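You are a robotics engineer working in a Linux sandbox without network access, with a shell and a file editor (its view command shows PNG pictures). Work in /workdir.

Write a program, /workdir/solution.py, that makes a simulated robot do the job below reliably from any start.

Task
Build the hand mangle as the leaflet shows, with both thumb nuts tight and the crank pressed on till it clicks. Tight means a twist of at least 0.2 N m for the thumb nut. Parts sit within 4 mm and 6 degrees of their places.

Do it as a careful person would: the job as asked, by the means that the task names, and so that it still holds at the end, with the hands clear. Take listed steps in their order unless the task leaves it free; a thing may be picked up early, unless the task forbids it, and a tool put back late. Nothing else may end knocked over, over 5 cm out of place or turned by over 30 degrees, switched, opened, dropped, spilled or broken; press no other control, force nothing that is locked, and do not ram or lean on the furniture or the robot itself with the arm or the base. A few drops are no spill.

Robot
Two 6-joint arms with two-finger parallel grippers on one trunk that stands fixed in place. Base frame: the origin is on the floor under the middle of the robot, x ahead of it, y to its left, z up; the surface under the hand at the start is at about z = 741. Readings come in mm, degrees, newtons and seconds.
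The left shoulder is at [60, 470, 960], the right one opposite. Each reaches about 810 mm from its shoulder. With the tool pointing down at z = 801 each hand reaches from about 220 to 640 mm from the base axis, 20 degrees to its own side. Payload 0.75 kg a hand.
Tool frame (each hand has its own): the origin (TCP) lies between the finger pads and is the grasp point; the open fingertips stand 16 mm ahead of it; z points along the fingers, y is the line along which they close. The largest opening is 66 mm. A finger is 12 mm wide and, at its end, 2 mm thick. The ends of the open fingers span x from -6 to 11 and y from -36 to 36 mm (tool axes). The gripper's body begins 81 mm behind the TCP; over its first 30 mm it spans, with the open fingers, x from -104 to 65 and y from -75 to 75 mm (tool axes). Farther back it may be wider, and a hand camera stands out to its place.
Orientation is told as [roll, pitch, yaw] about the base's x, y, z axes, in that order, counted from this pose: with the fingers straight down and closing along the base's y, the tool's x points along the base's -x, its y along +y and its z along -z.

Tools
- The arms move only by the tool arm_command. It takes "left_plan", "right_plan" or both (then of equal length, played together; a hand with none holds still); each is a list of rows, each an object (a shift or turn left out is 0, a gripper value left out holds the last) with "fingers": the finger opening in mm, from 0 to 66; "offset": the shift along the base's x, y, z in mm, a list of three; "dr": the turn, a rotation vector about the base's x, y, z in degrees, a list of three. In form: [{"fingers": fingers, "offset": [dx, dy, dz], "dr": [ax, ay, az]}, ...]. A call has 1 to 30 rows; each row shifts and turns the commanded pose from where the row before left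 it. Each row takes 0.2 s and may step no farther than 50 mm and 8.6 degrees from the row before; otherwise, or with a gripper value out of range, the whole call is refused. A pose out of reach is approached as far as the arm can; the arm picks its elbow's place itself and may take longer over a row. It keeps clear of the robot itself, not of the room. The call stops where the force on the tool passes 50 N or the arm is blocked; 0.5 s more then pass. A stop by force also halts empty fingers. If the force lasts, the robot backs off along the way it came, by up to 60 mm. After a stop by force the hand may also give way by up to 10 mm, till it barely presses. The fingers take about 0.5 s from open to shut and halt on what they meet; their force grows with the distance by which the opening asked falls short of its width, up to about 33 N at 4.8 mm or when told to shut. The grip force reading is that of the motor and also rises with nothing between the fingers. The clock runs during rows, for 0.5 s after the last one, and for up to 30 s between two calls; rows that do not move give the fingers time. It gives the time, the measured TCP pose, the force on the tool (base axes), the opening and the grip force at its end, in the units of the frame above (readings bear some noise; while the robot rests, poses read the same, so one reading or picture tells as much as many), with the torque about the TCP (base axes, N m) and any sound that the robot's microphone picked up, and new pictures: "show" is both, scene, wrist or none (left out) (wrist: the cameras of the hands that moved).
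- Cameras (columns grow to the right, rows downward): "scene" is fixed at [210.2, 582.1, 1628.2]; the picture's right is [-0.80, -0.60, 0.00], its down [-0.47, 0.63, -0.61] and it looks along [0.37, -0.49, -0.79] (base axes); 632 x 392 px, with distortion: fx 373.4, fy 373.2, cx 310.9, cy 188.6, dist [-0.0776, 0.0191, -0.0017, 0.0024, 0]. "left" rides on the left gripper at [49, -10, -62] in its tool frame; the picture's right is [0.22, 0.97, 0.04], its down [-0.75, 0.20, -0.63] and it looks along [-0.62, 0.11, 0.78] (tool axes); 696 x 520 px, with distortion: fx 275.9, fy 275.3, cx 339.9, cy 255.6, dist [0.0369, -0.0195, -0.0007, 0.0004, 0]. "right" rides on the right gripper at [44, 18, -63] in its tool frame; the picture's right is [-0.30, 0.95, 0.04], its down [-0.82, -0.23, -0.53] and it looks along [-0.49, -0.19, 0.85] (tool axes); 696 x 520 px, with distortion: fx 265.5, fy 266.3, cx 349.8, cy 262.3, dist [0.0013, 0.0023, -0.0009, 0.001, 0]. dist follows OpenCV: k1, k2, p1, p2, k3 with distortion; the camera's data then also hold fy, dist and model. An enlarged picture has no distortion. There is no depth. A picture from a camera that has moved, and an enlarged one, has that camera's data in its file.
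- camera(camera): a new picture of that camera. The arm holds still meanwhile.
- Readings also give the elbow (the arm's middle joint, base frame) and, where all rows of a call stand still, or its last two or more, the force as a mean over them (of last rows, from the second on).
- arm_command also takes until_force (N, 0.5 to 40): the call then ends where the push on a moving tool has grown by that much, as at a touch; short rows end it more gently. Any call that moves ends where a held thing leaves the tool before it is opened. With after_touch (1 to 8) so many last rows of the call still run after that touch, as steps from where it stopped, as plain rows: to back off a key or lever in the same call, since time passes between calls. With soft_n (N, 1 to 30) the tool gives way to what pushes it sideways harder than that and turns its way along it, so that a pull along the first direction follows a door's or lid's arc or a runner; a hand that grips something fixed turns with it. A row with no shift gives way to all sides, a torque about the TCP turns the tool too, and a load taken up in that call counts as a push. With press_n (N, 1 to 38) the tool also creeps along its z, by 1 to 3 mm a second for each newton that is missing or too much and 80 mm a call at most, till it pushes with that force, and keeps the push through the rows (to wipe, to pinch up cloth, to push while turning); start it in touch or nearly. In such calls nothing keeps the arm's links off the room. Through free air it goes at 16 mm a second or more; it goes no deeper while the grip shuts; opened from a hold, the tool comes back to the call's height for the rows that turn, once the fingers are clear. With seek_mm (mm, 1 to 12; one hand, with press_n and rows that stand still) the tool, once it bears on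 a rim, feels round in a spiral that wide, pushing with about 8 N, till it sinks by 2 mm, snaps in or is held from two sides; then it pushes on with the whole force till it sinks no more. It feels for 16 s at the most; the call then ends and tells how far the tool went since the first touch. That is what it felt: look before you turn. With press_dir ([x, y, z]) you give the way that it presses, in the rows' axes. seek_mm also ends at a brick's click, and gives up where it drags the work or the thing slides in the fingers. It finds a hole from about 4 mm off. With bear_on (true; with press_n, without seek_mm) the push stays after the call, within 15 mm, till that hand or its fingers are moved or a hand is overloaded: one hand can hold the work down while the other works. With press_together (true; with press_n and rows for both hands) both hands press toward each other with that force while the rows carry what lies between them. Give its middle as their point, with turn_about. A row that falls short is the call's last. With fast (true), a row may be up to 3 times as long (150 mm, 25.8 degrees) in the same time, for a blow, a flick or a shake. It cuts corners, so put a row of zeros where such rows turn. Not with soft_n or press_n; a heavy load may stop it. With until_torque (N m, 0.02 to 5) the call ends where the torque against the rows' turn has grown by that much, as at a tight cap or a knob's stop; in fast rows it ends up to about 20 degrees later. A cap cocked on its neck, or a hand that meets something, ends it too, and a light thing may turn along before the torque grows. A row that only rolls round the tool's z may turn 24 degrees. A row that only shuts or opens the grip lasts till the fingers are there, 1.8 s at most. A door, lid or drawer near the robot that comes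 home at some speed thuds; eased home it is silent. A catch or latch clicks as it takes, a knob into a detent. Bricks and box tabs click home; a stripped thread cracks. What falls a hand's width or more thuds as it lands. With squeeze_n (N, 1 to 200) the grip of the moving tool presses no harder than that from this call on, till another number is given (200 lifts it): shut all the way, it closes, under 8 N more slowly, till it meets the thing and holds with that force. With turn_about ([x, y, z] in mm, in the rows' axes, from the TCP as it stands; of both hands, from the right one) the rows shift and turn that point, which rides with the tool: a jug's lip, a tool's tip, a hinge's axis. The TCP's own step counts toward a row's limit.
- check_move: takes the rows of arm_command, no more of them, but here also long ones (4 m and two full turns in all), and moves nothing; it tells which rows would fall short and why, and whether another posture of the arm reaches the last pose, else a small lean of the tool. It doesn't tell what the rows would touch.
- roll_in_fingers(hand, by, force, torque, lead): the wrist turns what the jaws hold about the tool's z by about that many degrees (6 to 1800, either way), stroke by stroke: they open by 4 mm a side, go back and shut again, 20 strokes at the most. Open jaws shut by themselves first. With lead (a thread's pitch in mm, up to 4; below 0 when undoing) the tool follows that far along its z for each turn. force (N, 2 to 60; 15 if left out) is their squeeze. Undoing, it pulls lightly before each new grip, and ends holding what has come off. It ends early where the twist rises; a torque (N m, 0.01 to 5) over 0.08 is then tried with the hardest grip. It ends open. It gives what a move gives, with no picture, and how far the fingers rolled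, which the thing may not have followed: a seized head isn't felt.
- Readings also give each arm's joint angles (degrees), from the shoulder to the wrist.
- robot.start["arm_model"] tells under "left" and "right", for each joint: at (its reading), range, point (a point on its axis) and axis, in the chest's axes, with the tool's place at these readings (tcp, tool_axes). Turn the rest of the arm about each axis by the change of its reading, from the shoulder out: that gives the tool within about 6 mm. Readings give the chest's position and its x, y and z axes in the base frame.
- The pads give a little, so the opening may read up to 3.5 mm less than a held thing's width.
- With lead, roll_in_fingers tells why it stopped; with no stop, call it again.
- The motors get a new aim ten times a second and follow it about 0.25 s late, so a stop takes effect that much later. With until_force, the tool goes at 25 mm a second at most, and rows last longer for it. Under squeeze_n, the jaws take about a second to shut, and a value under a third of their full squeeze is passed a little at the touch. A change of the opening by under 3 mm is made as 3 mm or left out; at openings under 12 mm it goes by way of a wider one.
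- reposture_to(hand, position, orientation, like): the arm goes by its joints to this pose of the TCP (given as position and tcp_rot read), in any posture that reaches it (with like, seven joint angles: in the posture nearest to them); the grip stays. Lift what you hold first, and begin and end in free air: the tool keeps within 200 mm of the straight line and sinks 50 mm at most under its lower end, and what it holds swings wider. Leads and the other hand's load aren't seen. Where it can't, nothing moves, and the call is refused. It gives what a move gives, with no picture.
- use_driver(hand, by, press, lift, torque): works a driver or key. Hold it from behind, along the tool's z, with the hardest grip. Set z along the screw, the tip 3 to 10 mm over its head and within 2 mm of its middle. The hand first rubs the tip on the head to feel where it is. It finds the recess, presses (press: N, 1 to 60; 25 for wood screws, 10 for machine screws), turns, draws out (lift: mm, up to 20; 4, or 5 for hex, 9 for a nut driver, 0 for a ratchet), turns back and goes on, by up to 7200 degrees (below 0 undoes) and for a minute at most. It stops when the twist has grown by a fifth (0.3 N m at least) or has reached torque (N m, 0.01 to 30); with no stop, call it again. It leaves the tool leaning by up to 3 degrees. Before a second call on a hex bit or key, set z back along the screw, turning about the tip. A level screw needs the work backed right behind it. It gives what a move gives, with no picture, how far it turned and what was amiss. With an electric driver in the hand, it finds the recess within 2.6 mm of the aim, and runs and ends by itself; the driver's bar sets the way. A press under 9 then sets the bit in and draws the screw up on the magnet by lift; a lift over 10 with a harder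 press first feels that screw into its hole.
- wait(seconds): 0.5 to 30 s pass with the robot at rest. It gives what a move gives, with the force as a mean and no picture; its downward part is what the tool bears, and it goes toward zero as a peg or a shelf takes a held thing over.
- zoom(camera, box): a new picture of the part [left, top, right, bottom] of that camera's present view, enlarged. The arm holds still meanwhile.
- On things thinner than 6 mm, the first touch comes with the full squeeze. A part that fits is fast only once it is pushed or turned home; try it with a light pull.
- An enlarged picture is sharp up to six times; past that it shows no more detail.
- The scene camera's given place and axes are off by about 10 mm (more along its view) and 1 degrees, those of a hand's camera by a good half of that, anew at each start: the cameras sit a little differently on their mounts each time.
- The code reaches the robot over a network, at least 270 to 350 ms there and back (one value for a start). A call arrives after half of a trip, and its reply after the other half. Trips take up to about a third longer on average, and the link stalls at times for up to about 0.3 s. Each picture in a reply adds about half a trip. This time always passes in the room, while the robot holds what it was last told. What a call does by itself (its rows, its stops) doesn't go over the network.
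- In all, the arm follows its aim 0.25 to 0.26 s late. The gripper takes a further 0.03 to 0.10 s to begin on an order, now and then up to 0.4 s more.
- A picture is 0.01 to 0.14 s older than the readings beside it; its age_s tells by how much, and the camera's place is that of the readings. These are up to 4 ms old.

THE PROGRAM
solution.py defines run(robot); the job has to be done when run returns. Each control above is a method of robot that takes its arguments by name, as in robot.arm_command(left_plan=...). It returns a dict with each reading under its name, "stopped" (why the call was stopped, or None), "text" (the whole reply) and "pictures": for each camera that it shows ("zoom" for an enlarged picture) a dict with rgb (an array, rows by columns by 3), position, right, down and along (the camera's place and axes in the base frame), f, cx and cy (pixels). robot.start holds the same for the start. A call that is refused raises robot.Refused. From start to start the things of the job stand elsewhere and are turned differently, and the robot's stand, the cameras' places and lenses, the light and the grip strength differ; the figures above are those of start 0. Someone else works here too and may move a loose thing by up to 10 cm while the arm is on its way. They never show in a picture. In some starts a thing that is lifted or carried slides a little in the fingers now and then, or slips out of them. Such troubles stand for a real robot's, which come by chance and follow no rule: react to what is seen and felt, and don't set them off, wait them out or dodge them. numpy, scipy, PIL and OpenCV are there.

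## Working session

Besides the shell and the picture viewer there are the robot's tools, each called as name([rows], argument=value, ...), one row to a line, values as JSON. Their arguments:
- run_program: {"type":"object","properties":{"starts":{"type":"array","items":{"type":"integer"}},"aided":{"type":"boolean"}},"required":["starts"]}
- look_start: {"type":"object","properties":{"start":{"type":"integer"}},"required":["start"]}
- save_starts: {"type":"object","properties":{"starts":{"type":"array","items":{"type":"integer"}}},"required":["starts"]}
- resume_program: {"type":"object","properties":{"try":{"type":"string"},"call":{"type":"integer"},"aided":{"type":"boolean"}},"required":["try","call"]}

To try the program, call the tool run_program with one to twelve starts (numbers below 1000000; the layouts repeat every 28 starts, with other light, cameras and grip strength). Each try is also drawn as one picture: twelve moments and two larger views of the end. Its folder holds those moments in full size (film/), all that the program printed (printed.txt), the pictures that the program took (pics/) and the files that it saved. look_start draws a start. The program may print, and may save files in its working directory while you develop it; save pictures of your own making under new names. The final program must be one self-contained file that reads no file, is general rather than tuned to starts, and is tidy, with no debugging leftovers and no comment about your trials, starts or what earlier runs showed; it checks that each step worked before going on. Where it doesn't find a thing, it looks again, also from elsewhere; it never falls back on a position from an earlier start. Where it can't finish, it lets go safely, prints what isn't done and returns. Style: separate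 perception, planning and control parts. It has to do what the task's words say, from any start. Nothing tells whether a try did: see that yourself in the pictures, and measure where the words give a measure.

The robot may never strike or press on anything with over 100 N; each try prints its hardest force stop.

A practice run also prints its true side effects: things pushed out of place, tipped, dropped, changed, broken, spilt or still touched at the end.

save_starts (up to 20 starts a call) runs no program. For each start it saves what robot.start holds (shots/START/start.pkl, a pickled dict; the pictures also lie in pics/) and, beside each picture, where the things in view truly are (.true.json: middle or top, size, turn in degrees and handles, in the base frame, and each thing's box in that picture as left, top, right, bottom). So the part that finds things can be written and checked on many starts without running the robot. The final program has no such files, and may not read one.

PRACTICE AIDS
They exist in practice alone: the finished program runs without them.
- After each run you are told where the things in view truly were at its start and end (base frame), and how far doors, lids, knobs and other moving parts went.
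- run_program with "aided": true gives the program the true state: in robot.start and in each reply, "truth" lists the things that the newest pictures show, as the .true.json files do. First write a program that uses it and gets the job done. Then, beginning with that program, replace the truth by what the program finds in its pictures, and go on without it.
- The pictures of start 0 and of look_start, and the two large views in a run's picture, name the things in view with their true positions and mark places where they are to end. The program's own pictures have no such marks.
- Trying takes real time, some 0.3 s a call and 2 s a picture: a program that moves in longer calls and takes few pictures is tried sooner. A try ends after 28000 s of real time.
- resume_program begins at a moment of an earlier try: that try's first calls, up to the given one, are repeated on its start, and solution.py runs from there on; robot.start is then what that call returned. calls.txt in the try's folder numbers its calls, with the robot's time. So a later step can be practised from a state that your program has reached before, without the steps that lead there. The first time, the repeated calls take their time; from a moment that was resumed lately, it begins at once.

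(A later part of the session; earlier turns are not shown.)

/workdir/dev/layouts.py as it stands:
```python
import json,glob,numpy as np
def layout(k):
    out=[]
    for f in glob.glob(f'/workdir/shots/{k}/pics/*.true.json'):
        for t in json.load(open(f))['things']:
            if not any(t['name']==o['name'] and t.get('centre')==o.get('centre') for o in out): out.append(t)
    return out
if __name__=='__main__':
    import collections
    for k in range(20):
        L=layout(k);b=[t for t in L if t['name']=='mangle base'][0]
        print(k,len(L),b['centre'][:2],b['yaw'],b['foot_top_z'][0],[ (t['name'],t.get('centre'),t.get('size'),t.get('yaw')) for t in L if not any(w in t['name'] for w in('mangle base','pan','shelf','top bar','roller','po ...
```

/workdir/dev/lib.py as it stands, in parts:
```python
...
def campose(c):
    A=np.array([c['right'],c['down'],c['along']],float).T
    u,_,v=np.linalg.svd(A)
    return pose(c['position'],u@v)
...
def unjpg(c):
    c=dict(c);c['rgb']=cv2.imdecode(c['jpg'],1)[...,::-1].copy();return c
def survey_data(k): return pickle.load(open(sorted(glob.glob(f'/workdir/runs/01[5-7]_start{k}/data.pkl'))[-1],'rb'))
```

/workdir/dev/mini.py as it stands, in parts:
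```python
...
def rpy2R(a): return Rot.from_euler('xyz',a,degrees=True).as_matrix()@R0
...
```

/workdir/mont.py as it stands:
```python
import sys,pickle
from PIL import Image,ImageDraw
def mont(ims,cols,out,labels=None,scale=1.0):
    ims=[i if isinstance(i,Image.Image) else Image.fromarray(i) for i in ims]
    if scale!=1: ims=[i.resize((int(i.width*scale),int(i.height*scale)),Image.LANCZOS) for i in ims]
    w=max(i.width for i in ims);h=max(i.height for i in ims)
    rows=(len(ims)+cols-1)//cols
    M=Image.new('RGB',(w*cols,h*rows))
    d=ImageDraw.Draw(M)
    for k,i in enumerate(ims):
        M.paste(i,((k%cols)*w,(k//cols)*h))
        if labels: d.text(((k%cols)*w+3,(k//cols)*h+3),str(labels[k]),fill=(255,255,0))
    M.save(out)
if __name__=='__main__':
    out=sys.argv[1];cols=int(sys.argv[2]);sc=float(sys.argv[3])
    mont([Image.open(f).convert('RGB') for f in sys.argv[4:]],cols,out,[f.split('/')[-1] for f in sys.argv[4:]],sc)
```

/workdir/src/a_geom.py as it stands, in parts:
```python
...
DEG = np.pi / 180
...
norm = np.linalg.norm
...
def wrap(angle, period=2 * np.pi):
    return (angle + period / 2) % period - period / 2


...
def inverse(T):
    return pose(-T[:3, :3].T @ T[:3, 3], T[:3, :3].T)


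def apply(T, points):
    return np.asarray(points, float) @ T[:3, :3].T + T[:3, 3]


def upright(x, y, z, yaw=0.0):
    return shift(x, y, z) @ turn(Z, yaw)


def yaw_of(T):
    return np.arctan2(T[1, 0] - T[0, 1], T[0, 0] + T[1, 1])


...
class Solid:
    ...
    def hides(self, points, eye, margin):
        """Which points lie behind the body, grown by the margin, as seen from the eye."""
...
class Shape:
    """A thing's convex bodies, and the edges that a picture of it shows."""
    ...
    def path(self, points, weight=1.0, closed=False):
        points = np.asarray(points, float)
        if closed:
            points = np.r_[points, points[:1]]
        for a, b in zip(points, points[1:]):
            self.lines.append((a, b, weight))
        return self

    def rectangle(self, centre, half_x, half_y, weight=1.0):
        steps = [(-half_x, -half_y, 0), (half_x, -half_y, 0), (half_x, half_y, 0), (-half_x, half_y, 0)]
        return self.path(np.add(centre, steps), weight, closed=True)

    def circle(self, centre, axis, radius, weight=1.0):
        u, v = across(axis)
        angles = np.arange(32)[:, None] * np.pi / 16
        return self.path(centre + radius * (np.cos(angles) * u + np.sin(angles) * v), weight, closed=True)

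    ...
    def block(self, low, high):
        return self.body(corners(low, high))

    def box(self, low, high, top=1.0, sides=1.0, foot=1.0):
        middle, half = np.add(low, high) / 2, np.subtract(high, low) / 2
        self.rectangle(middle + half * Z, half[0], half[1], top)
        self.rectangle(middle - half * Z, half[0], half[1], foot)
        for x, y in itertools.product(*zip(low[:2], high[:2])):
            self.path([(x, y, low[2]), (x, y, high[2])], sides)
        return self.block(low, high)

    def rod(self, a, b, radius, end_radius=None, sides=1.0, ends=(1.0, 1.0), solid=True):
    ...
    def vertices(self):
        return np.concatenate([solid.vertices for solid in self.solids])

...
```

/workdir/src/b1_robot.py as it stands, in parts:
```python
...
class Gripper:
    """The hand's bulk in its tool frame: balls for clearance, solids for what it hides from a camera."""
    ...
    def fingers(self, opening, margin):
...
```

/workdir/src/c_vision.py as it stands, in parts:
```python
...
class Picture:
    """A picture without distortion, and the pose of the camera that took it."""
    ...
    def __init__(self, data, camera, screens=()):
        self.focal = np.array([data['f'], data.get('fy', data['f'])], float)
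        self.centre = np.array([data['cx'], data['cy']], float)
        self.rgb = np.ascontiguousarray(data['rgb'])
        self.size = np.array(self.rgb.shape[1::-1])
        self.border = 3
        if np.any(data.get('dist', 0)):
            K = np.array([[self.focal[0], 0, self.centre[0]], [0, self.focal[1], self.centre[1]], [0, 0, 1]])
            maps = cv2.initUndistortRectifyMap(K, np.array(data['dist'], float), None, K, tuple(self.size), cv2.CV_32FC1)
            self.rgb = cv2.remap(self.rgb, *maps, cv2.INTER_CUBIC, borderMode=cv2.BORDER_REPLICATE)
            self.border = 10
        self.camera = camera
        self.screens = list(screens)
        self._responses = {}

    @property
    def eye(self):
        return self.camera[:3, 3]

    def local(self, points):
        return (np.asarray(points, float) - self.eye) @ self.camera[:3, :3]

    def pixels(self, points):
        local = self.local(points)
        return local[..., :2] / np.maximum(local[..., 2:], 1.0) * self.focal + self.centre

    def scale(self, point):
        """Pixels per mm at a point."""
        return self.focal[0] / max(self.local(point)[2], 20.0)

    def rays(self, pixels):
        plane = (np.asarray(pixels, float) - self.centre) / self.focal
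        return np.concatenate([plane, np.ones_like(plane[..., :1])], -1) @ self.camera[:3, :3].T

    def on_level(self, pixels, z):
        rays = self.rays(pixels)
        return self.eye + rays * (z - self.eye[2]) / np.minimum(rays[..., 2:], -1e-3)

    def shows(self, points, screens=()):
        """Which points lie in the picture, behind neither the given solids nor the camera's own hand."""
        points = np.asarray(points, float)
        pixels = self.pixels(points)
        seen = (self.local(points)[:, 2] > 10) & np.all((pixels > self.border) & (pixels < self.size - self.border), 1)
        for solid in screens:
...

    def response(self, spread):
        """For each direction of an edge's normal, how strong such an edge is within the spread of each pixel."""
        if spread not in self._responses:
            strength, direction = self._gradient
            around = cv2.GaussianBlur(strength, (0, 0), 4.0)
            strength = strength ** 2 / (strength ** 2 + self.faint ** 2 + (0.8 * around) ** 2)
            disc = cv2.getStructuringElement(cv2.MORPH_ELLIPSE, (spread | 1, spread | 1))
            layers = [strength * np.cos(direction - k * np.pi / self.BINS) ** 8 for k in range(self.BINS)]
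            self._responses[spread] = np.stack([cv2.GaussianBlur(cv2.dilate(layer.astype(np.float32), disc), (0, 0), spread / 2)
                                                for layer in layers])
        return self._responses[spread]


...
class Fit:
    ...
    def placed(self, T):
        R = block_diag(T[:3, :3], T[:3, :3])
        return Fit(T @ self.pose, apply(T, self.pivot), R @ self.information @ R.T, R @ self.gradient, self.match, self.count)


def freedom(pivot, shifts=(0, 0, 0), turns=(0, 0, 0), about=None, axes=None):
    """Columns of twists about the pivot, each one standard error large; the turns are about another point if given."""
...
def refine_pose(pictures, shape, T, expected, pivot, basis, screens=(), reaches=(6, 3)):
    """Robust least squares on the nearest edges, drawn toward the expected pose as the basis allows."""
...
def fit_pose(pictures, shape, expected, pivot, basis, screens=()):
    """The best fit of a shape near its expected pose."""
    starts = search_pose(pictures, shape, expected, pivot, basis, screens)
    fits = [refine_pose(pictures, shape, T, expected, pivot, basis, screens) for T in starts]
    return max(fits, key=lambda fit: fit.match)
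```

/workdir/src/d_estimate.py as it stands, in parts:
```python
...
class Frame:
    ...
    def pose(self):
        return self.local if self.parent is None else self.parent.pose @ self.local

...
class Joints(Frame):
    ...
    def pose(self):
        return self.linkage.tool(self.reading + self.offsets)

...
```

```bash
cd /workdir && cat > src/b2_parts.py <<'EOF'
# =============================================================================
# Model of the mangle
#
# The base's frame has x to the right and y to the back, as seen from the feed
# side, and its origin in the middle of its underside.
# =============================================================================

POST_X, POST_Y, AXLE_Y = 117.0, 33.0, 5.0


def base_shape():
    shape = Shape().block((-149.5, -64.5, 1), (149.5, 64.5, 11.5))
    for side in (-1, 1):
        shape.rod((-146, side * 62.5, 9.5), (146, side * 62.5, 9.5), 2.5, sides=0.6, ends=(0, 0), solid=False)
        shape.rod((side * 147.5, -61, 9.5), (side * 147.5, 61, 9.5), 2.5, sides=0.6, ends=(0, 0), solid=False)
        pedestal, pillar, rib = side * POST_X, side * 55, AXLE_Y + side * 31.5
        shape.box((pedestal - 16.85, -14.8, 12), (pedestal + 16.85, 52.7, 44))
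        shape.rectangle((pedestal, POST_Y, 44), 7.3, 7.3, 2)
        shape.block((pillar - 7.5, -58.3, 12), (pillar + 7.5, -41.7, 84))
        for x, y in itertools.product((pillar - 6, pillar + 6), (-56.8, -43.2)):
            shape.rod((x, y, 14), (x, y, 82), 2, sides=0.5, ends=(0, 0), solid=False)
        shape.rod((pillar, -50, 84), (pillar, -50, 95), 4, ends=(0.5, 0)).circle((pillar, -50, 97), Z, 2.8, 2)
        shape.box((side * 78.5 - 1.5, -14, 12), (side * 78.5 + 1.5, 26, 17), 0.4, 0, 0.4)
        shape.box((-30, rib - 1.5, 12), (30, rib + 1.5, 17), 0.4, 0, 0.4)
    return shape


def pan_shape():
    def rim(half_x, half_y, radius, z):
        return [(sx * (half_x - radius) + radius * np.cos(angle), sy * (half_y - radius) + radius * np.sin(angle), z)
                for k, (sx, sy) in enumerate([(1, 1), (-1, 1), (-1, -1), (1, -1)])
                for angle in (k + np.arange(4) / 3) * np.pi / 2]

    shape = Shape().path(rim(75, 28, 4, 19.5), closed=True).path(rim(73.7, 26.7, 2.7, 19.5), 0.5, closed=True)
    shape.path(rim(74.5, 27.5, 4, 1), closed=True).block((-73, -26, 0), (73, 26, 1.5))
    for side in (-1, 1):
        shape.block((-72, side * 27 - 0.8, 1), (72, side * 27 + 0.8, 19))
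        shape.block((side * 74 - 0.8, -25, 1), (side * 74 + 0.8, 25, 19))
    return shape


def post_shape():
    shape = Shape().box((-7, -7, 1.5), (7, 7, 171.5)).rectangle((0, 0, 0), 5.2, 5.2, 0.5).rectangle((0, 0, 175), 5, 5, 0.5)
    return shape.block((-5.2, -5.2, 0), (5.2, 5.2, 175)).rod((0, 0, 175), (0, 0, 195), 3.7, ends=(0, 1))


def bearing_shape(height, grooves):
    """The origin is under the square hole; grooves names the faces that have one by their heights."""
    shape, groove, radius = Shape(), AXLE_Y - POST_Y, 6.35
    shape.block((-15, -46, 0), (15, groove - radius, height)).block((-15, groove + radius, 0), (15, 18, height))
    shape.block((-15, -46, radius * (0 in grooves)), (15, 18, height - radius * (height in grooves)))
    for z, inward in ((0, 1), (height, -1)):
        shape.rectangle((0, 0, z), 7.75, 7.75, 2)
        spans = [(-46, groove - radius), (groove + radius, 18)] if z in grooves else [(-46, 18)]
        for near, far in spans:
            shape.rectangle((0, (near + far) / 2, z), 15, (far - near) / 2)
        for x in (-15, 15):
            arc = [(x, groove + radius * np.cos(a), z + inward * radius * np.sin(a)) for a in np.linspace(0, np.pi, 9)]
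            shape.path(arc, z in grooves)
    for x, y in itertools.product((-15, 15), (-46, 18)):
        shape.path([(x, y, 0), (x, y, height)])
    return shape


def roller_shape(right_end):
    shape = Shape().rod((-84.5, 0, 0), (84.5, 0, 0), 22)
    for side, end in ((-1, 134), (1, right_end)):
        shape.rod((side * 84.5, 0, 0), (side * 100, 0, 0), 9)
        shape.rod((side * 100, 0, 0), (side * (end - 1), 0, 0), 6, sides=1.5, ends=(0.5, 1.5))
    return shape


def spring_shape():
    shape = Shape().rod((0, 0, 1), (0, 0, 27), 14, sides=0.7)
    return shape.circle((0, 0, 27.5), Z, 11.5).circle((0, 0, 0.5), Z, 11.5).block((-1, -1, 0), (1, 1, 28))


def bar_shape():
    shape = Shape().box((-135, -14, 0), (135, 14, 14))
    for x, z in itertools.product((-POST_X, POST_X), (0, 14)):
        shape.rectangle((x, 0, z), 8, 8, 2)
    return shape


def shelf_shape():
    shape = Shape().box((-70, -24, 0), (70, 24, 15))
    for x, z in itertools.product((-55, 55), (0, 15)):
        shape.circle((x, 0, z), Z, 4.85, 2)
    return shape


def washer_shape():
    shape = Shape().rod((0, 0, 0.5), (0, 0, 3.5), 13).block((-1, -1, 0), (1, 1, 4))
    return shape.circle((0, 0, 3.7), Z, 4.7).circle((0, 0, 0.3), Z, 4.7)


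def nut_shape():
    shape = Shape().rod((0, 0, 5), (0, 0, 17.5), 13, ends=(0.7, 1)).rod((0, 0, 0), (0, 0, 5), 9, ends=(0.7, 0))
    return shape.circle((0, 0, 18), Z, 4.6, 1.5).circle((0, 0, 0), Z, 4.6, 1.5)


def crank_shape():
    """The origin is in the mouth of the socket, x runs along the hub, and the arm hangs down."""
    shape = Shape().rod((0, 0, 0), (21.7, 0, 0), 12).box((14.7, -6.6, -65), (21.2, 6.6, -10), top=0)
    shape.rod((21.2, 0, -57.5), (50, 0, -57.5), 7, 9.7, ends=(1, 0))
    return shape.rod((50, 0, -57.5), (66.2, 0, -57.5), 9.7, 7.2, ends=(0, 1))
EOF
cat > src/e_detect.py <<'EOF'
# =============================================================================
# Perception: finding things on the table
# =============================================================================

class EdgeField:
    """The edges of several pictures, carried into level slices of the space above a part of the table.

    An edge that really lies in a slice falls on the same cells from every picture, while all others smear out.
    """

    LEVEL = 4.0
    BINS = 12
    UPRIGHT = -1

    def __init__(self, pictures, low, high, table, cell=2.5):
        self.low, self.table, self.cell = np.asarray(low, float), table, cell
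        self.size = np.ceil(np.subtract(high, low) / cell).astype(int)
        self.views = [(picture, self._directions(picture)) for picture in pictures]
        self._slices, self._layers = {}, {}

    def _directions(self, picture):
        """For each pixel: its edge as a level one (two channels) and as an upright one, times its worth, and its worth."""
        strength, direction = picture.edges
        x, y = np.meshgrid(*((np.arange(n, dtype=np.float32) - float(c)) / float(f)
                             for n, c, f in zip(picture.size, picture.centre, picture.focal)))
        R = picture.camera[:3, :3].astype(np.float32)
        cos, sin = np.cos(direction), np.sin(direction)
        nx, ny, nz = cv2.split(cv2.transform(cv2.merge([cos, sin, -cos * x - sin * y]), R))
        length = np.sqrt(1 + x ** 2 + y ** 2)
        steep = np.clip(-(R[2, 0] * x + R[2, 1] * y + R[2, 2]) / length, 0, 0.999)
        sharpness = float(picture.focal[0] / (picture.eye[2] - self.table)) * steep * length
        worth = np.minimum(1.3 * sharpness, 1) ** 2 * steep * picture.mask
        level = nx ** 2 + ny ** 2 + 1e-9
        channels = [(nx ** 2 - ny ** 2) / level, 2 * nx * ny / level, 1 - 2 * nz ** 2 / (level + nz ** 2) / (1 - steep ** 2)]
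        blur = max(0.7, 0.5 * self.cell * float(np.median(sharpness[::8, ::8])))
        gain = np.hypot(1, blur / 1.3)
        image = cv2.merge([channel * strength * worth * float(gain) for channel in channels] + [worth])
        return cv2.GaussianBlur(image, (0, 0), blur)

    def _slice(self, level):
        if level not in self._slices:
            total = np.zeros((self.size[1], self.size[0], 4), np.float32)
            for picture, image in self.views:
                corner = np.r_[self.low, self.table + level * self.LEVEL] - picture.eye
                homography = picture.lens @ picture.camera[:3, :3].T @ np.c_[self.cell * X, self.cell * Y, corner]
                total += cv2.warpPerspective(image, homography, tuple(self.size), flags=cv2.INTER_LINEAR | cv2.WARP_INVERSE_MAP)
            self._slices[level] = total[..., :3] / (total[..., 3:] + 0.05 * total[..., 3].max() + 1e-6)
        return self._slices[level]

    def _layer(self, level, direction):
        if (level, direction) not in self._layers:
            angle = 2 * np.pi * direction / self.BINS
            mix = Z if direction == self.UPRIGHT else np.r_[-np.cos(angle), -np.sin(angle), 0]
            response = cv2.transform(self._slice(level), mix[None])
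            self._layers[level, direction] = (200 * np.clip(response, -0.15, 0.5)).astype(np.int16)
        return self._layers[level, direction]

    @staticmethod
    def _template(shape, rest, most):
        """Points and directions of a resting shape's edges, the denser the more often they are seen from above."""
        rows = shape.edges(apply(inverse(rest), (0, 0, 1e4)))
        points, along = apply(rest, rows[:, :3]), rows[:, 3:6] @ rest[:3, :3].T
        solids = shape.placed(rest)
        eyes = [(250 * np.cos(angle), 250 * np.sin(angle), 500) for angle in (np.arange(8) + 0.5) * np.pi / 4]
        seen = np.mean([~np.any([solid.hides(points, eye, -0.25) for solid in solids], 0) for eye in eyes], 0)
        density = np.cumsum(seen ** 2 * rows[:, 6])
        keep = np.searchsorted(density, (np.arange(most) + 0.5) / most * density[-1])
        return points[keep], along[keep]

    def scan(self, shape, rest, span, heights=(0, 6), count=6):
        """The best places of a resting shape, as pairs of score and pose; span is the turn after which it repeats."""
        points, along = self._template(shape, rest, int(np.clip(2.5 * shape.radius, 60, 160)))
        reach = norm(points[:, :2], axis=1).max()
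        yaws = np.linspace(0, span, int(span * reach / (1.3 * self.cell)) + 1, endpoint=False)
        choices = list(itertools.product(heights, yaws))
        columns, rows = self.size
        best, chosen = np.zeros((rows, columns), np.int16), np.zeros((rows, columns), np.int16)
        for number, (height, yaw) in enumerate(choices):
            cells = np.rint(apply(upright(0, 0, height, yaw), points) / (self.cell, self.cell, self.LEVEL)).astype(int)
            bins = np.rint((np.arctan2(along[:, 1], along[:, 0]) + yaw) * self.BINS / np.pi).astype(int) % self.BINS
            bins[np.abs(along[:, 2]) > 0.7] = self.UPRIGHT
            score = np.zeros_like(best)
            for (i, j, level), direction in zip(cells.tolist(), bins.tolist()):
                score[max(-j, 0):rows - max(j, 0), max(-i, 0):columns - max(i, 0)] += \
                    self._layer(level, direction)[max(j, 0):rows + min(j, 0), max(i, 0):columns + min(i, 0)]
            np.copyto(chosen, number, where=score > best)
            np.maximum(best, score, out=best)
        places = []
        for _ in range(count):
            _, score, _, cell = cv2.minMaxLoc(best)
            height, yaw = choices[chosen[cell[::-1]]]
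            places.append((score / (100 * len(points)), upright(*(self.low + self.cell * np.array(cell)), self.table + height, yaw) @ rest))
            cv2.circle(best, cell, int(12 / self.cell), -1, -1)
        return places
EOF
python3 - <<'EOF'
s=open('/workdir/src/c_vision.py').read()
s=s.replace('''        self.border = 3
        if np.any(data.get('dist', 0)):
            K = np.array([[self.focal[0], 0, self.centre[0]], [0, self.focal[1], self.centre[1]], [0, 0, 1]])
            maps = cv2.initUndistortRectifyMap(K, np.array(data['dist'], float), None, K, tuple(self.size), cv2.CV_32FC1)
''','''        self.lens = np.c_[np.diag(np.r_[self.focal, 0])[:, :2], np.r_[self.centre, 1]]
        self.border = 3
        if np.any(data.get('dist', 0)):
            distortion = np.array(data['dist'], float)
            maps = cv2.initUndistortRectifyMap(self.lens, distortion, None, self.lens, tuple(self.size), cv2.CV_32FC1)
''')
s=s.replace('''    def response(self, spread):''','''    @property
    def edges(self):
        """For each pixel, how clear an edge it is (0 to 1), and the direction of that edge's normal."""
        strength, direction = self._gradient
        around = cv2.GaussianBlur(strength, (0, 0), 4.0)
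        return strength ** 2 / (strength ** 2 + self.faint ** 2 + (0.8 * around) ** 2), direction

    @property
    def mask(self):
        """1 where the picture shows the room, 0 where it shows the camera's own hand."""
        mask = np.zeros(self.size[::-1], np.uint8)
        mask[self.border:-self.border, self.border:-self.border] = 1
        for solid in self.screens:
            shares = np.linspace(0, 1, 9)[:, None, None, None]
            points = (shares * solid.vertices[:, None] + (1 - shares) * solid.vertices).reshape(-1, 3)
            points = points[points[:, 2] > 3]
            pixels = points[:, :2] / points[:, 2:] * self.focal + self.centre
            cv2.fillConvexPoly(mask, cv2.convexHull(pixels.astype(np.int32)), 0)
        return mask

    def response(self, spread):''')
s=s.replace('''            strength, direction = self._gradient
            around = cv2.GaussianBlur(strength, (0, 0), 4.0)
            strength = strength ** 2 / (strength ** 2 + self.faint ** 2 + (0.8 * around) ** 2)
''','''            strength, direction = self.edges
''')
open('/workdir/src/c_vision.py','w').write(s)
EOF
cat > dev/cal0.py <<'EOF'
from lib import *
from layouts import layout
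BS=base_shape();ims=[]
for k in range(20):
    s=pickle.load(open(f'../shots/{k}/start.pkl','rb'));cs=[s['pictures']['scene']]
    if glob.glob(f'../runs/01[56]_start{k}'): cs.append(unjpg(survey_data(k)['log'][0][1][0]))
    t=time.time();ps=[Picture(c,campose(c)) for c in cs]
    F=EdgeField(ps,(150,-480),(900,400),741,3.5);C=F.scan(BS,np.eye(4),2*np.pi,(0,),5)
    b=layout(k)[0];out=[]
    for sc,T in C:
        f=refine_pose(ps,BS,T,T,T[:3,3],freedom(T[:3,3],8,2),reaches=(4,2));out.append('%.2f %.2f %3.0f %4.0f'%(sc,f.match,norm(T[:2,3]-b['centre'][:2]),wrap(yaw_of(T)-b['yaw']*DEG)/DEG))
    print(k,len(cs),' | '.join(out[:4]),round(time.time()-t,1))
EOF
cd dev; python3 cal0.py
```

```text
0 2 0.61 0.73  23    2 | 0.49 0.38  47    2 | 0.47 0.57  34   -0 | 0.44 0.71  20    3 0.7
1 2 0.53 0.61  33   -1 | 0.41 0.33  21    3 | 0.40 0.61  28   -4 | 0.37 0.59  40   -1 0.7
2 2 0.59 0.66  18    2 | 0.47 0.34  45    2 | 0.43 0.68  12    2 | 0.43 0.46  14    5 0.6
3 2 0.64 0.69   2    1 | 0.44 0.52  13   -3 | 0.37 0.27 153   86 | 0.36 0.30  47   86 0.7
4 1 0.42 0.40 213  172 | 0.38 0.31 101 -148 | 0.37 0.31 233  177 | 0.37 0.29 103 -148 0.6
5 2 0.51 0.66  22   -0 | 0.45 0.35  21   -0 | 0.41 0.63  33   -0 | 0.40 0.33  28   -0 0.7
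6 2 0.56 0.47  19   -1 | 0.51 0.68  17    0 | 0.46 0.48   9   -1 | 0.45 0.70   6    0 0.7
7 1 0.48 0.60  17   -1 | 0.43 0.54  18    4 | 0.40 0.39  24    4 | 0.40 0.29  35 -175 0.6
8 2 0.37 0.50  46   -0 | 0.36 0.33 129  -99 | 0.35 0.34 218 -106 | 0.34 0.39 206   78 0.7
9 1 0.58 0.66  15   -1 | 0.48 0.45   8    0 | 0.47 0.66  26   -1 | 0.46 0.40  13    0 0.6
10 1 0.53 0.70  10   -0 | 0.44 0.67  21    5 | 0.41 0.35  39   -0 | 0.40 0.33  50   -0 0.7
11 1 0.46 0.42  11   -8 | 0.45 0.54  25   -1 | 0.38 0.41  11  -10 | 0.36 0.39   4  -15 0.7
12 1 0.52 0.70  30   -0 | 0.45 0.41  58    1 | 0.43 0.48  22   -3 | 0.40 0.64  38    1 0.7
13 2 0.61 0.70  34   -1 | 0.50 0.40  59    1 | 0.49 0.56  45   -1 | 0.42 0.70  23    1 0.7
14 1 0.57 0.62   7    0 | 0.51 0.33  34    0 | 0.47 0.32  24    2 | 0.46 0.63  13    0 0.7
15 2 0.61 0.73  11    1 | 0.46 0.68  12   -1 | 0.39 0.43  21    1 | 0.36 0.28 146   68 0.8
16 1 0.42 0.35 218  128 | 0.39 0.35 217  130 | 0.38 0.34 212  128 | 0.38 0.31 190  -49 0.6
17 1 0.55 0.60  13   -2 | 0.47 0.39  32   -2 | 0.43 0.59  15   -3 | 0.43 0.29 141   66 0.6
18 2 0.54 0.56  12    1 | 0.48 0.37  21    1 | 0.43 0.34  27   -4 | 0.43 0.45   8   -4 0.7
19 1 0.54 0.67  25   -1 | 0.49 0.38  50   -1 | 0.44 0.36  60   -1 | 0.43 0.68  15   -1 0.6
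```

```bash
cd /workdir/dev && cat > cal1.py <<'EOF'
from lib import *
from layouts import layout
BS=base_shape();ims=[]
for k in (0,1,2,3,5,6,8,13,15,18):
    D=survey_data(k);s=D['start'];b=layout(k)[0];out=[];t=time.time()
    for h,cs in D['log'][1:]:
        M=inverse(pose(s[h+'_position'],mini.rpy2R(s[h+'_tcp_rot'])))@campose(s['pictures'][h])
        c=unjpg(cs[0]);p=Picture(c,campose(c),[f.placed(inverse(M)) for f in Gripper(M).fingers(66,4)])
        sc,T=EdgeField([p],(150,-480),(900,400),741,5).scan(BS,np.eye(4),2*np.pi,(0,),1)[0]
        f=fit_pose([p],BS,T,T[:3,3],freedom(T[:3,3],10,3))
        good=norm(f.pose[:2,3]-b['centre'][:2])<70 and abs(wrap(yaw_of(f.pose)-b['yaw']*DEG))<.2
        out.append('%2d/%2d%s'%(sc*100,f.match*100,' ' if good else '*'))
    print('%2d'%k,' '.join(out),round(time.time()-t,1))
EOF
python3 cal1.py
```

```text
 0 43/74  51/77  51/79  60/77  60/80  53/75  35/77  50/79  50/76  47/54  57/79  33/27* 35/77  47/76  39/73  38/42* 13.0
 1 36/72  48/73  60/80  47/69  38/71  51/74  44/71  62/74  46/76  44/65  60/77  39/64  39/68  61/75  36/80  38/64  12.7
 2 44/55  50/43* 61/79  52/71  49/80  44/73  35/78  47/64  44/38  39/38* 61/80  38/28* 33/32* 45/68  44/74  37/28* 14.1
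 3 40/27* 52/76  47/80  47/72  52/81  59/74  36/79  49/82  43/77  55/75  64/82  53/77  55/75  42/35* 49/78  39/72  14.8
 5 45/72  51/76  56/83  33/33* 63/81  46/76  45/74  54/79  54/76  50/68  55/77  37/78  41/75  45/77  54/73  47/65  13.9
 6 46/70  48/70  52/80  31/34* 66/82  38/76  37/74  58/78  52/76  60/75  46/84  57/77  60/73  57/77  48/77  44/67  13.5
 8 58/65  54/66  52/75  43/77  48/74  39/71  41/73  42/71  56/76  54/80  46/81  45/79  38/76  57/82  61/82  44/78  14.0
13 39/74  50/70  64/82  61/74  53/81  37/75  48/77  57/79  42/74  57/77  53/87  48/79  47/72  50/79  40/48* 46/73  13.8
15 31/61  41/66  42/76  37/76  61/81  59/74  44/75  57/75  43/67  52/72  34/42* 47/80  51/75  50/80  51/76  50/74  13.2
18 43/71  51/73  35/84  33/25* 69/78  38/77  48/75  60/79  57/76  58/72  37/39* 71/80  30/86  52/80  59/72  60/73  14.7
```

```bash
cd /workdir && ls && ls src dev runs && wc -l src/*.py && cat src/a_geom.py
```

```text
dev
leaf.png
m.png
m1.png
m2.png
mont.py
pics
runs
shots
solution.py
src
start0
dev:
armfit.py
armlib.py
ba0.py
base.pkl
cal0.py
cal1.py
crank.py
fing0.py
fit2.py
fitbase.py
fitparts.py
hand.py
hand2.py
hand3.py
jit.py
kp.py
lag.py
layouts.py
lib.py
mini.py
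pick_survey.py
plot.py
run_survey.py
servo_t.py
servo_t2.py
servo_t3.py
servo_t4.py
servo_t5.py
show.py
stitch.py
t1.py
t2.py
t3.py
t4.py

runs:
002_start0
003_start0
004_start0
005_start0
006_start0
007_start0
008_start0
009_start0
010_start0
011_start0
012_start0
012_start1
012_start2
012_start3
013_start0
014_start0
014_start1
014_start11
014_start13
014_start15
014_start18
014_start2
014_start3
014_start4
014_start5
014_start6
014_start8
015_start0
016_start1
016_start13
016_start15
016_start18
016_start2
016_start3
016_start5
016_start6
016_start8

src:
a_geom.py
b1_robot.py
b2_parts.py
c_vision.py
d_estimate.py
e_detect.py
g1_servo.py
  221 src/a_geom.py
  125 src/b1_robot.py
  106 src/b2_parts.py
  256 src/c_vision.py
  106 src/d_estimate.py
   94 src/e_detect.py
   81 src/g1_servo.py
  989 total
import itertools
from dataclasses import dataclass, field
from functools import cached_property

import cv2
import numpy as np
from scipy.linalg import block_diag
from scipy.spatial import ConvexHull
from scipy.spatial.transform import Rotation

# =============================================================================
# Geometry (mm and radians; a pose is a 4 x 4 matrix)
# =============================================================================

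DEG = np.pi / 180
X, Y, Z = np.eye(3)
norm = np.linalg.norm


def unit(v):
    v = np.asarray(v, float)
    return v / np.maximum(norm(v, axis=-1, keepdims=True), 1e-12)


def wrap(angle, period=2 * np.pi):
    return (angle + period / 2) % period - period / 2


def pose(position=(0, 0, 0), rotation=None):
    T = np.eye(4)
    T[:3, 3] = position
    if rotation is not None:
        T[:3, :3] = rotation
    return T


def shift(x=0.0, y=0.0, z=0.0):
    return pose((x, y, z))


def rotation_matrix(vector):
    return cv2.Rodrigues(np.asarray(vector, float))[0]


def rotation_vector(matrix):
    return Rotation.from_matrix(matrix[:3, :3]).as_rotvec()


def turn(axis, angle, about=(0, 0, 0)):
    R = rotation_matrix(np.asarray(axis) * angle)
    return pose(about - R @ about, R)


def inverse(T):
    return pose(-T[:3, :3].T @ T[:3, 3], T[:3, :3].T)


def apply(T, points):
    return np.asarray(points, float) @ T[:3, :3].T + T[:3, 3]


def upright(x, y, z, yaw=0.0):
    return shift(x, y, z) @ turn(Z, yaw)


def yaw_of(T):
    return np.arctan2(T[1, 0] - T[0, 1], T[0, 0] + T[1, 1])


def angle_between(a, b):
    return np.arccos(np.clip(unit(a) @ unit(b), -1, 1))


def moved(T, twist, pivot):
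    """T after a shift twist[:3] and a turn twist[3:] about the pivot."""
    R = rotation_matrix(twist[3:])
    return pose(pivot - R @ pivot + twist[:3], R) @ T


def twist_between(A, B, pivot):
    """The twist about the pivot that moves pose A to pose B."""
    D = B @ inverse(A)
    return np.r_[apply(D, pivot) - pivot, rotation_vector(D)]


def blend(A, B, share):
    return moved(A, share * twist_between(A, B, A[:3, 3]), A[:3, 3])


def across(axis):
    """Two unit vectors at right angles to the axis and to each other."""
    u = unit(np.cross(axis, X if abs(axis[0]) < 0.7 else Y))
    return u, np.cross(axis, u)


def corners(low, high):
    return np.array(list(itertools.product(*zip(low, high))), float)


class Solid:
    """A convex body, kept as its vertices and its bounding planes."""

    def __init__(self, vertices, planes=None):
        self.vertices = np.asarray(vertices, float)
        if planes is None:
            planes = np.unique(ConvexHull(self.vertices).equations.round(5), axis=0)
        self.planes = planes

    def placed(self, T):
        normals = self.planes[:, :3] @ T[:3, :3].T
        return Solid(apply(T, self.vertices), np.c_[normals, self.planes[:, 3] - normals @ T[:3, 3]])

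    def distance(self, points):
        """A lower bound of each point's distance; below zero inside."""
        return (points @ self.planes[:, :3].T + self.planes[:, 3]).max(-1)

    def hides(self, points, eye, margin):
        """Which points lie behind the body, grown by the margin, as seen from the eye."""
        start = points @ self.planes[:, :3].T + self.planes[:, 3] - margin
        slope = (eye - points) @ self.planes[:, :3].T
        crossing = -start / np.where(np.abs(slope) < 1e-9, 1e-9, slope)
        enter = np.where(slope < 0, crossing, 0).max(1)
        leave = np.where(slope >= 0, crossing, 1).min(1)
        return np.maximum(enter, 0) < np.minimum(leave, 1)


class Shape:
    """A thing's convex bodies, and the edges that a picture of it shows."""

    SPACING = 0.8

    def __init__(self):
        self.solids, self.lines, self.rounds = [], [], []

    def path(self, points, weight=1.0, closed=False):
        points = np.asarray(points, float)
        if closed:
            points = np.r_[points, points[:1]]
            self.lines.append((a, b, weight))
        return self

    def rectangle(self, centre, half_x, half_y, weight=1.0):
        steps = [(-half_x, -half_y, 0), (half_x, -half_y, 0), (half_x, half_y, 0), (-half_x, half_y, 0)]
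        return self.path(np.add(centre, steps), weight, closed=True)

    def circle(self, centre, axis, radius, weight=1.0):
        u, v = across(axis)
        angles = np.arange(32)[:, None] * np.pi / 16
        return self.path(centre + radius * (np.cos(angles) * u + np.sin(angles) * v), weight, closed=True)

    def body(self, vertices):
        self.solids.append(Solid(vertices))
        return self

    def block(self, low, high):
        return self.body(corners(low, high))

    def box(self, low, high, top=1.0, sides=1.0, foot=1.0):
        middle, half = np.add(low, high) / 2, np.subtract(high, low) / 2
        self.rectangle(middle + half * Z, half[0], half[1], top)
        self.rectangle(middle - half * Z, half[0], half[1], foot)
        for x, y in itertools.product(*zip(low[:2], high[:2])):
            self.path([(x, y, low[2]), (x, y, high[2])], sides)
        return self.block(low, high)

    def rod(self, a, b, radius, end_radius=None, sides=1.0, ends=(1.0, 1.0), solid=True):
        a, b = np.asarray(a, float), np.asarray(b, float)
        radii = (radius, radius if end_radius is None else end_radius)
        axis = unit(b - a)
        self.rounds.append((a, b, *radii, sides))
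        for centre, r, weight in zip((a, b), radii, ends):
            self.circle(centre, axis, r, weight)
        if solid:
            u, v = across(axis)
            angles = np.arange(12)[:, None] * np.pi / 6
            rim = np.cos(angles) * u + np.sin(angles) * v
            self.body(np.r_[a + radii[0] * rim, b + radii[1] * rim])
        return self

    @classmethod
    def _sample(cls, lines):
        rows = [np.zeros((0, 7))]
        for a, b, weight in lines:
            if weight > 0:
                n = max(1, round(norm(b - a) / cls.SPACING))
                share = (np.arange(n)[:, None] + 0.5) / n
                rows.append(np.c_[a + share * (b - a), np.tile(np.r_[unit(b - a), weight], (n, 1))])
        return np.concatenate(rows)

    @cached_property
    def _fixed_samples(self):
        return self._sample(self.lines)

    @cached_property
    def vertices(self):
        return np.concatenate([solid.vertices for solid in self.solids])

    @cached_property
    def middle(self):
        return (self.vertices.min(0) + self.vertices.max(0)) / 2

    @cached_property
    def radius(self):
        return norm(self.vertices - self.middle, axis=1).max()

    def edges(self, eye):
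        """Rows of point, direction and weight, with the outlines of round bodies as seen from the eye."""
        outlines = []
        for a, b, radius_a, radius_b, weight in self.rounds:
            axis = unit(b - a)
            toward = eye - a - (eye - a) @ axis * axis
            cosine = (radius_a + (radius_b - radius_a) * ((eye - a) @ axis) / norm(b - a)) / max(norm(toward), 1e-6)
            if abs(cosine) < 0.95:
                for side in (-1, 1):
                    out = cosine * unit(toward) + side * np.sqrt(1 - cosine ** 2) * np.cross(axis, unit(toward))
                    outlines.append((a + radius_a * out, b + radius_b * out, weight))
        return np.r_[self._fixed_samples, self._sample(outlines)]

    def placed(self, T):
        return [solid.placed(T) for solid in self.solids]
```

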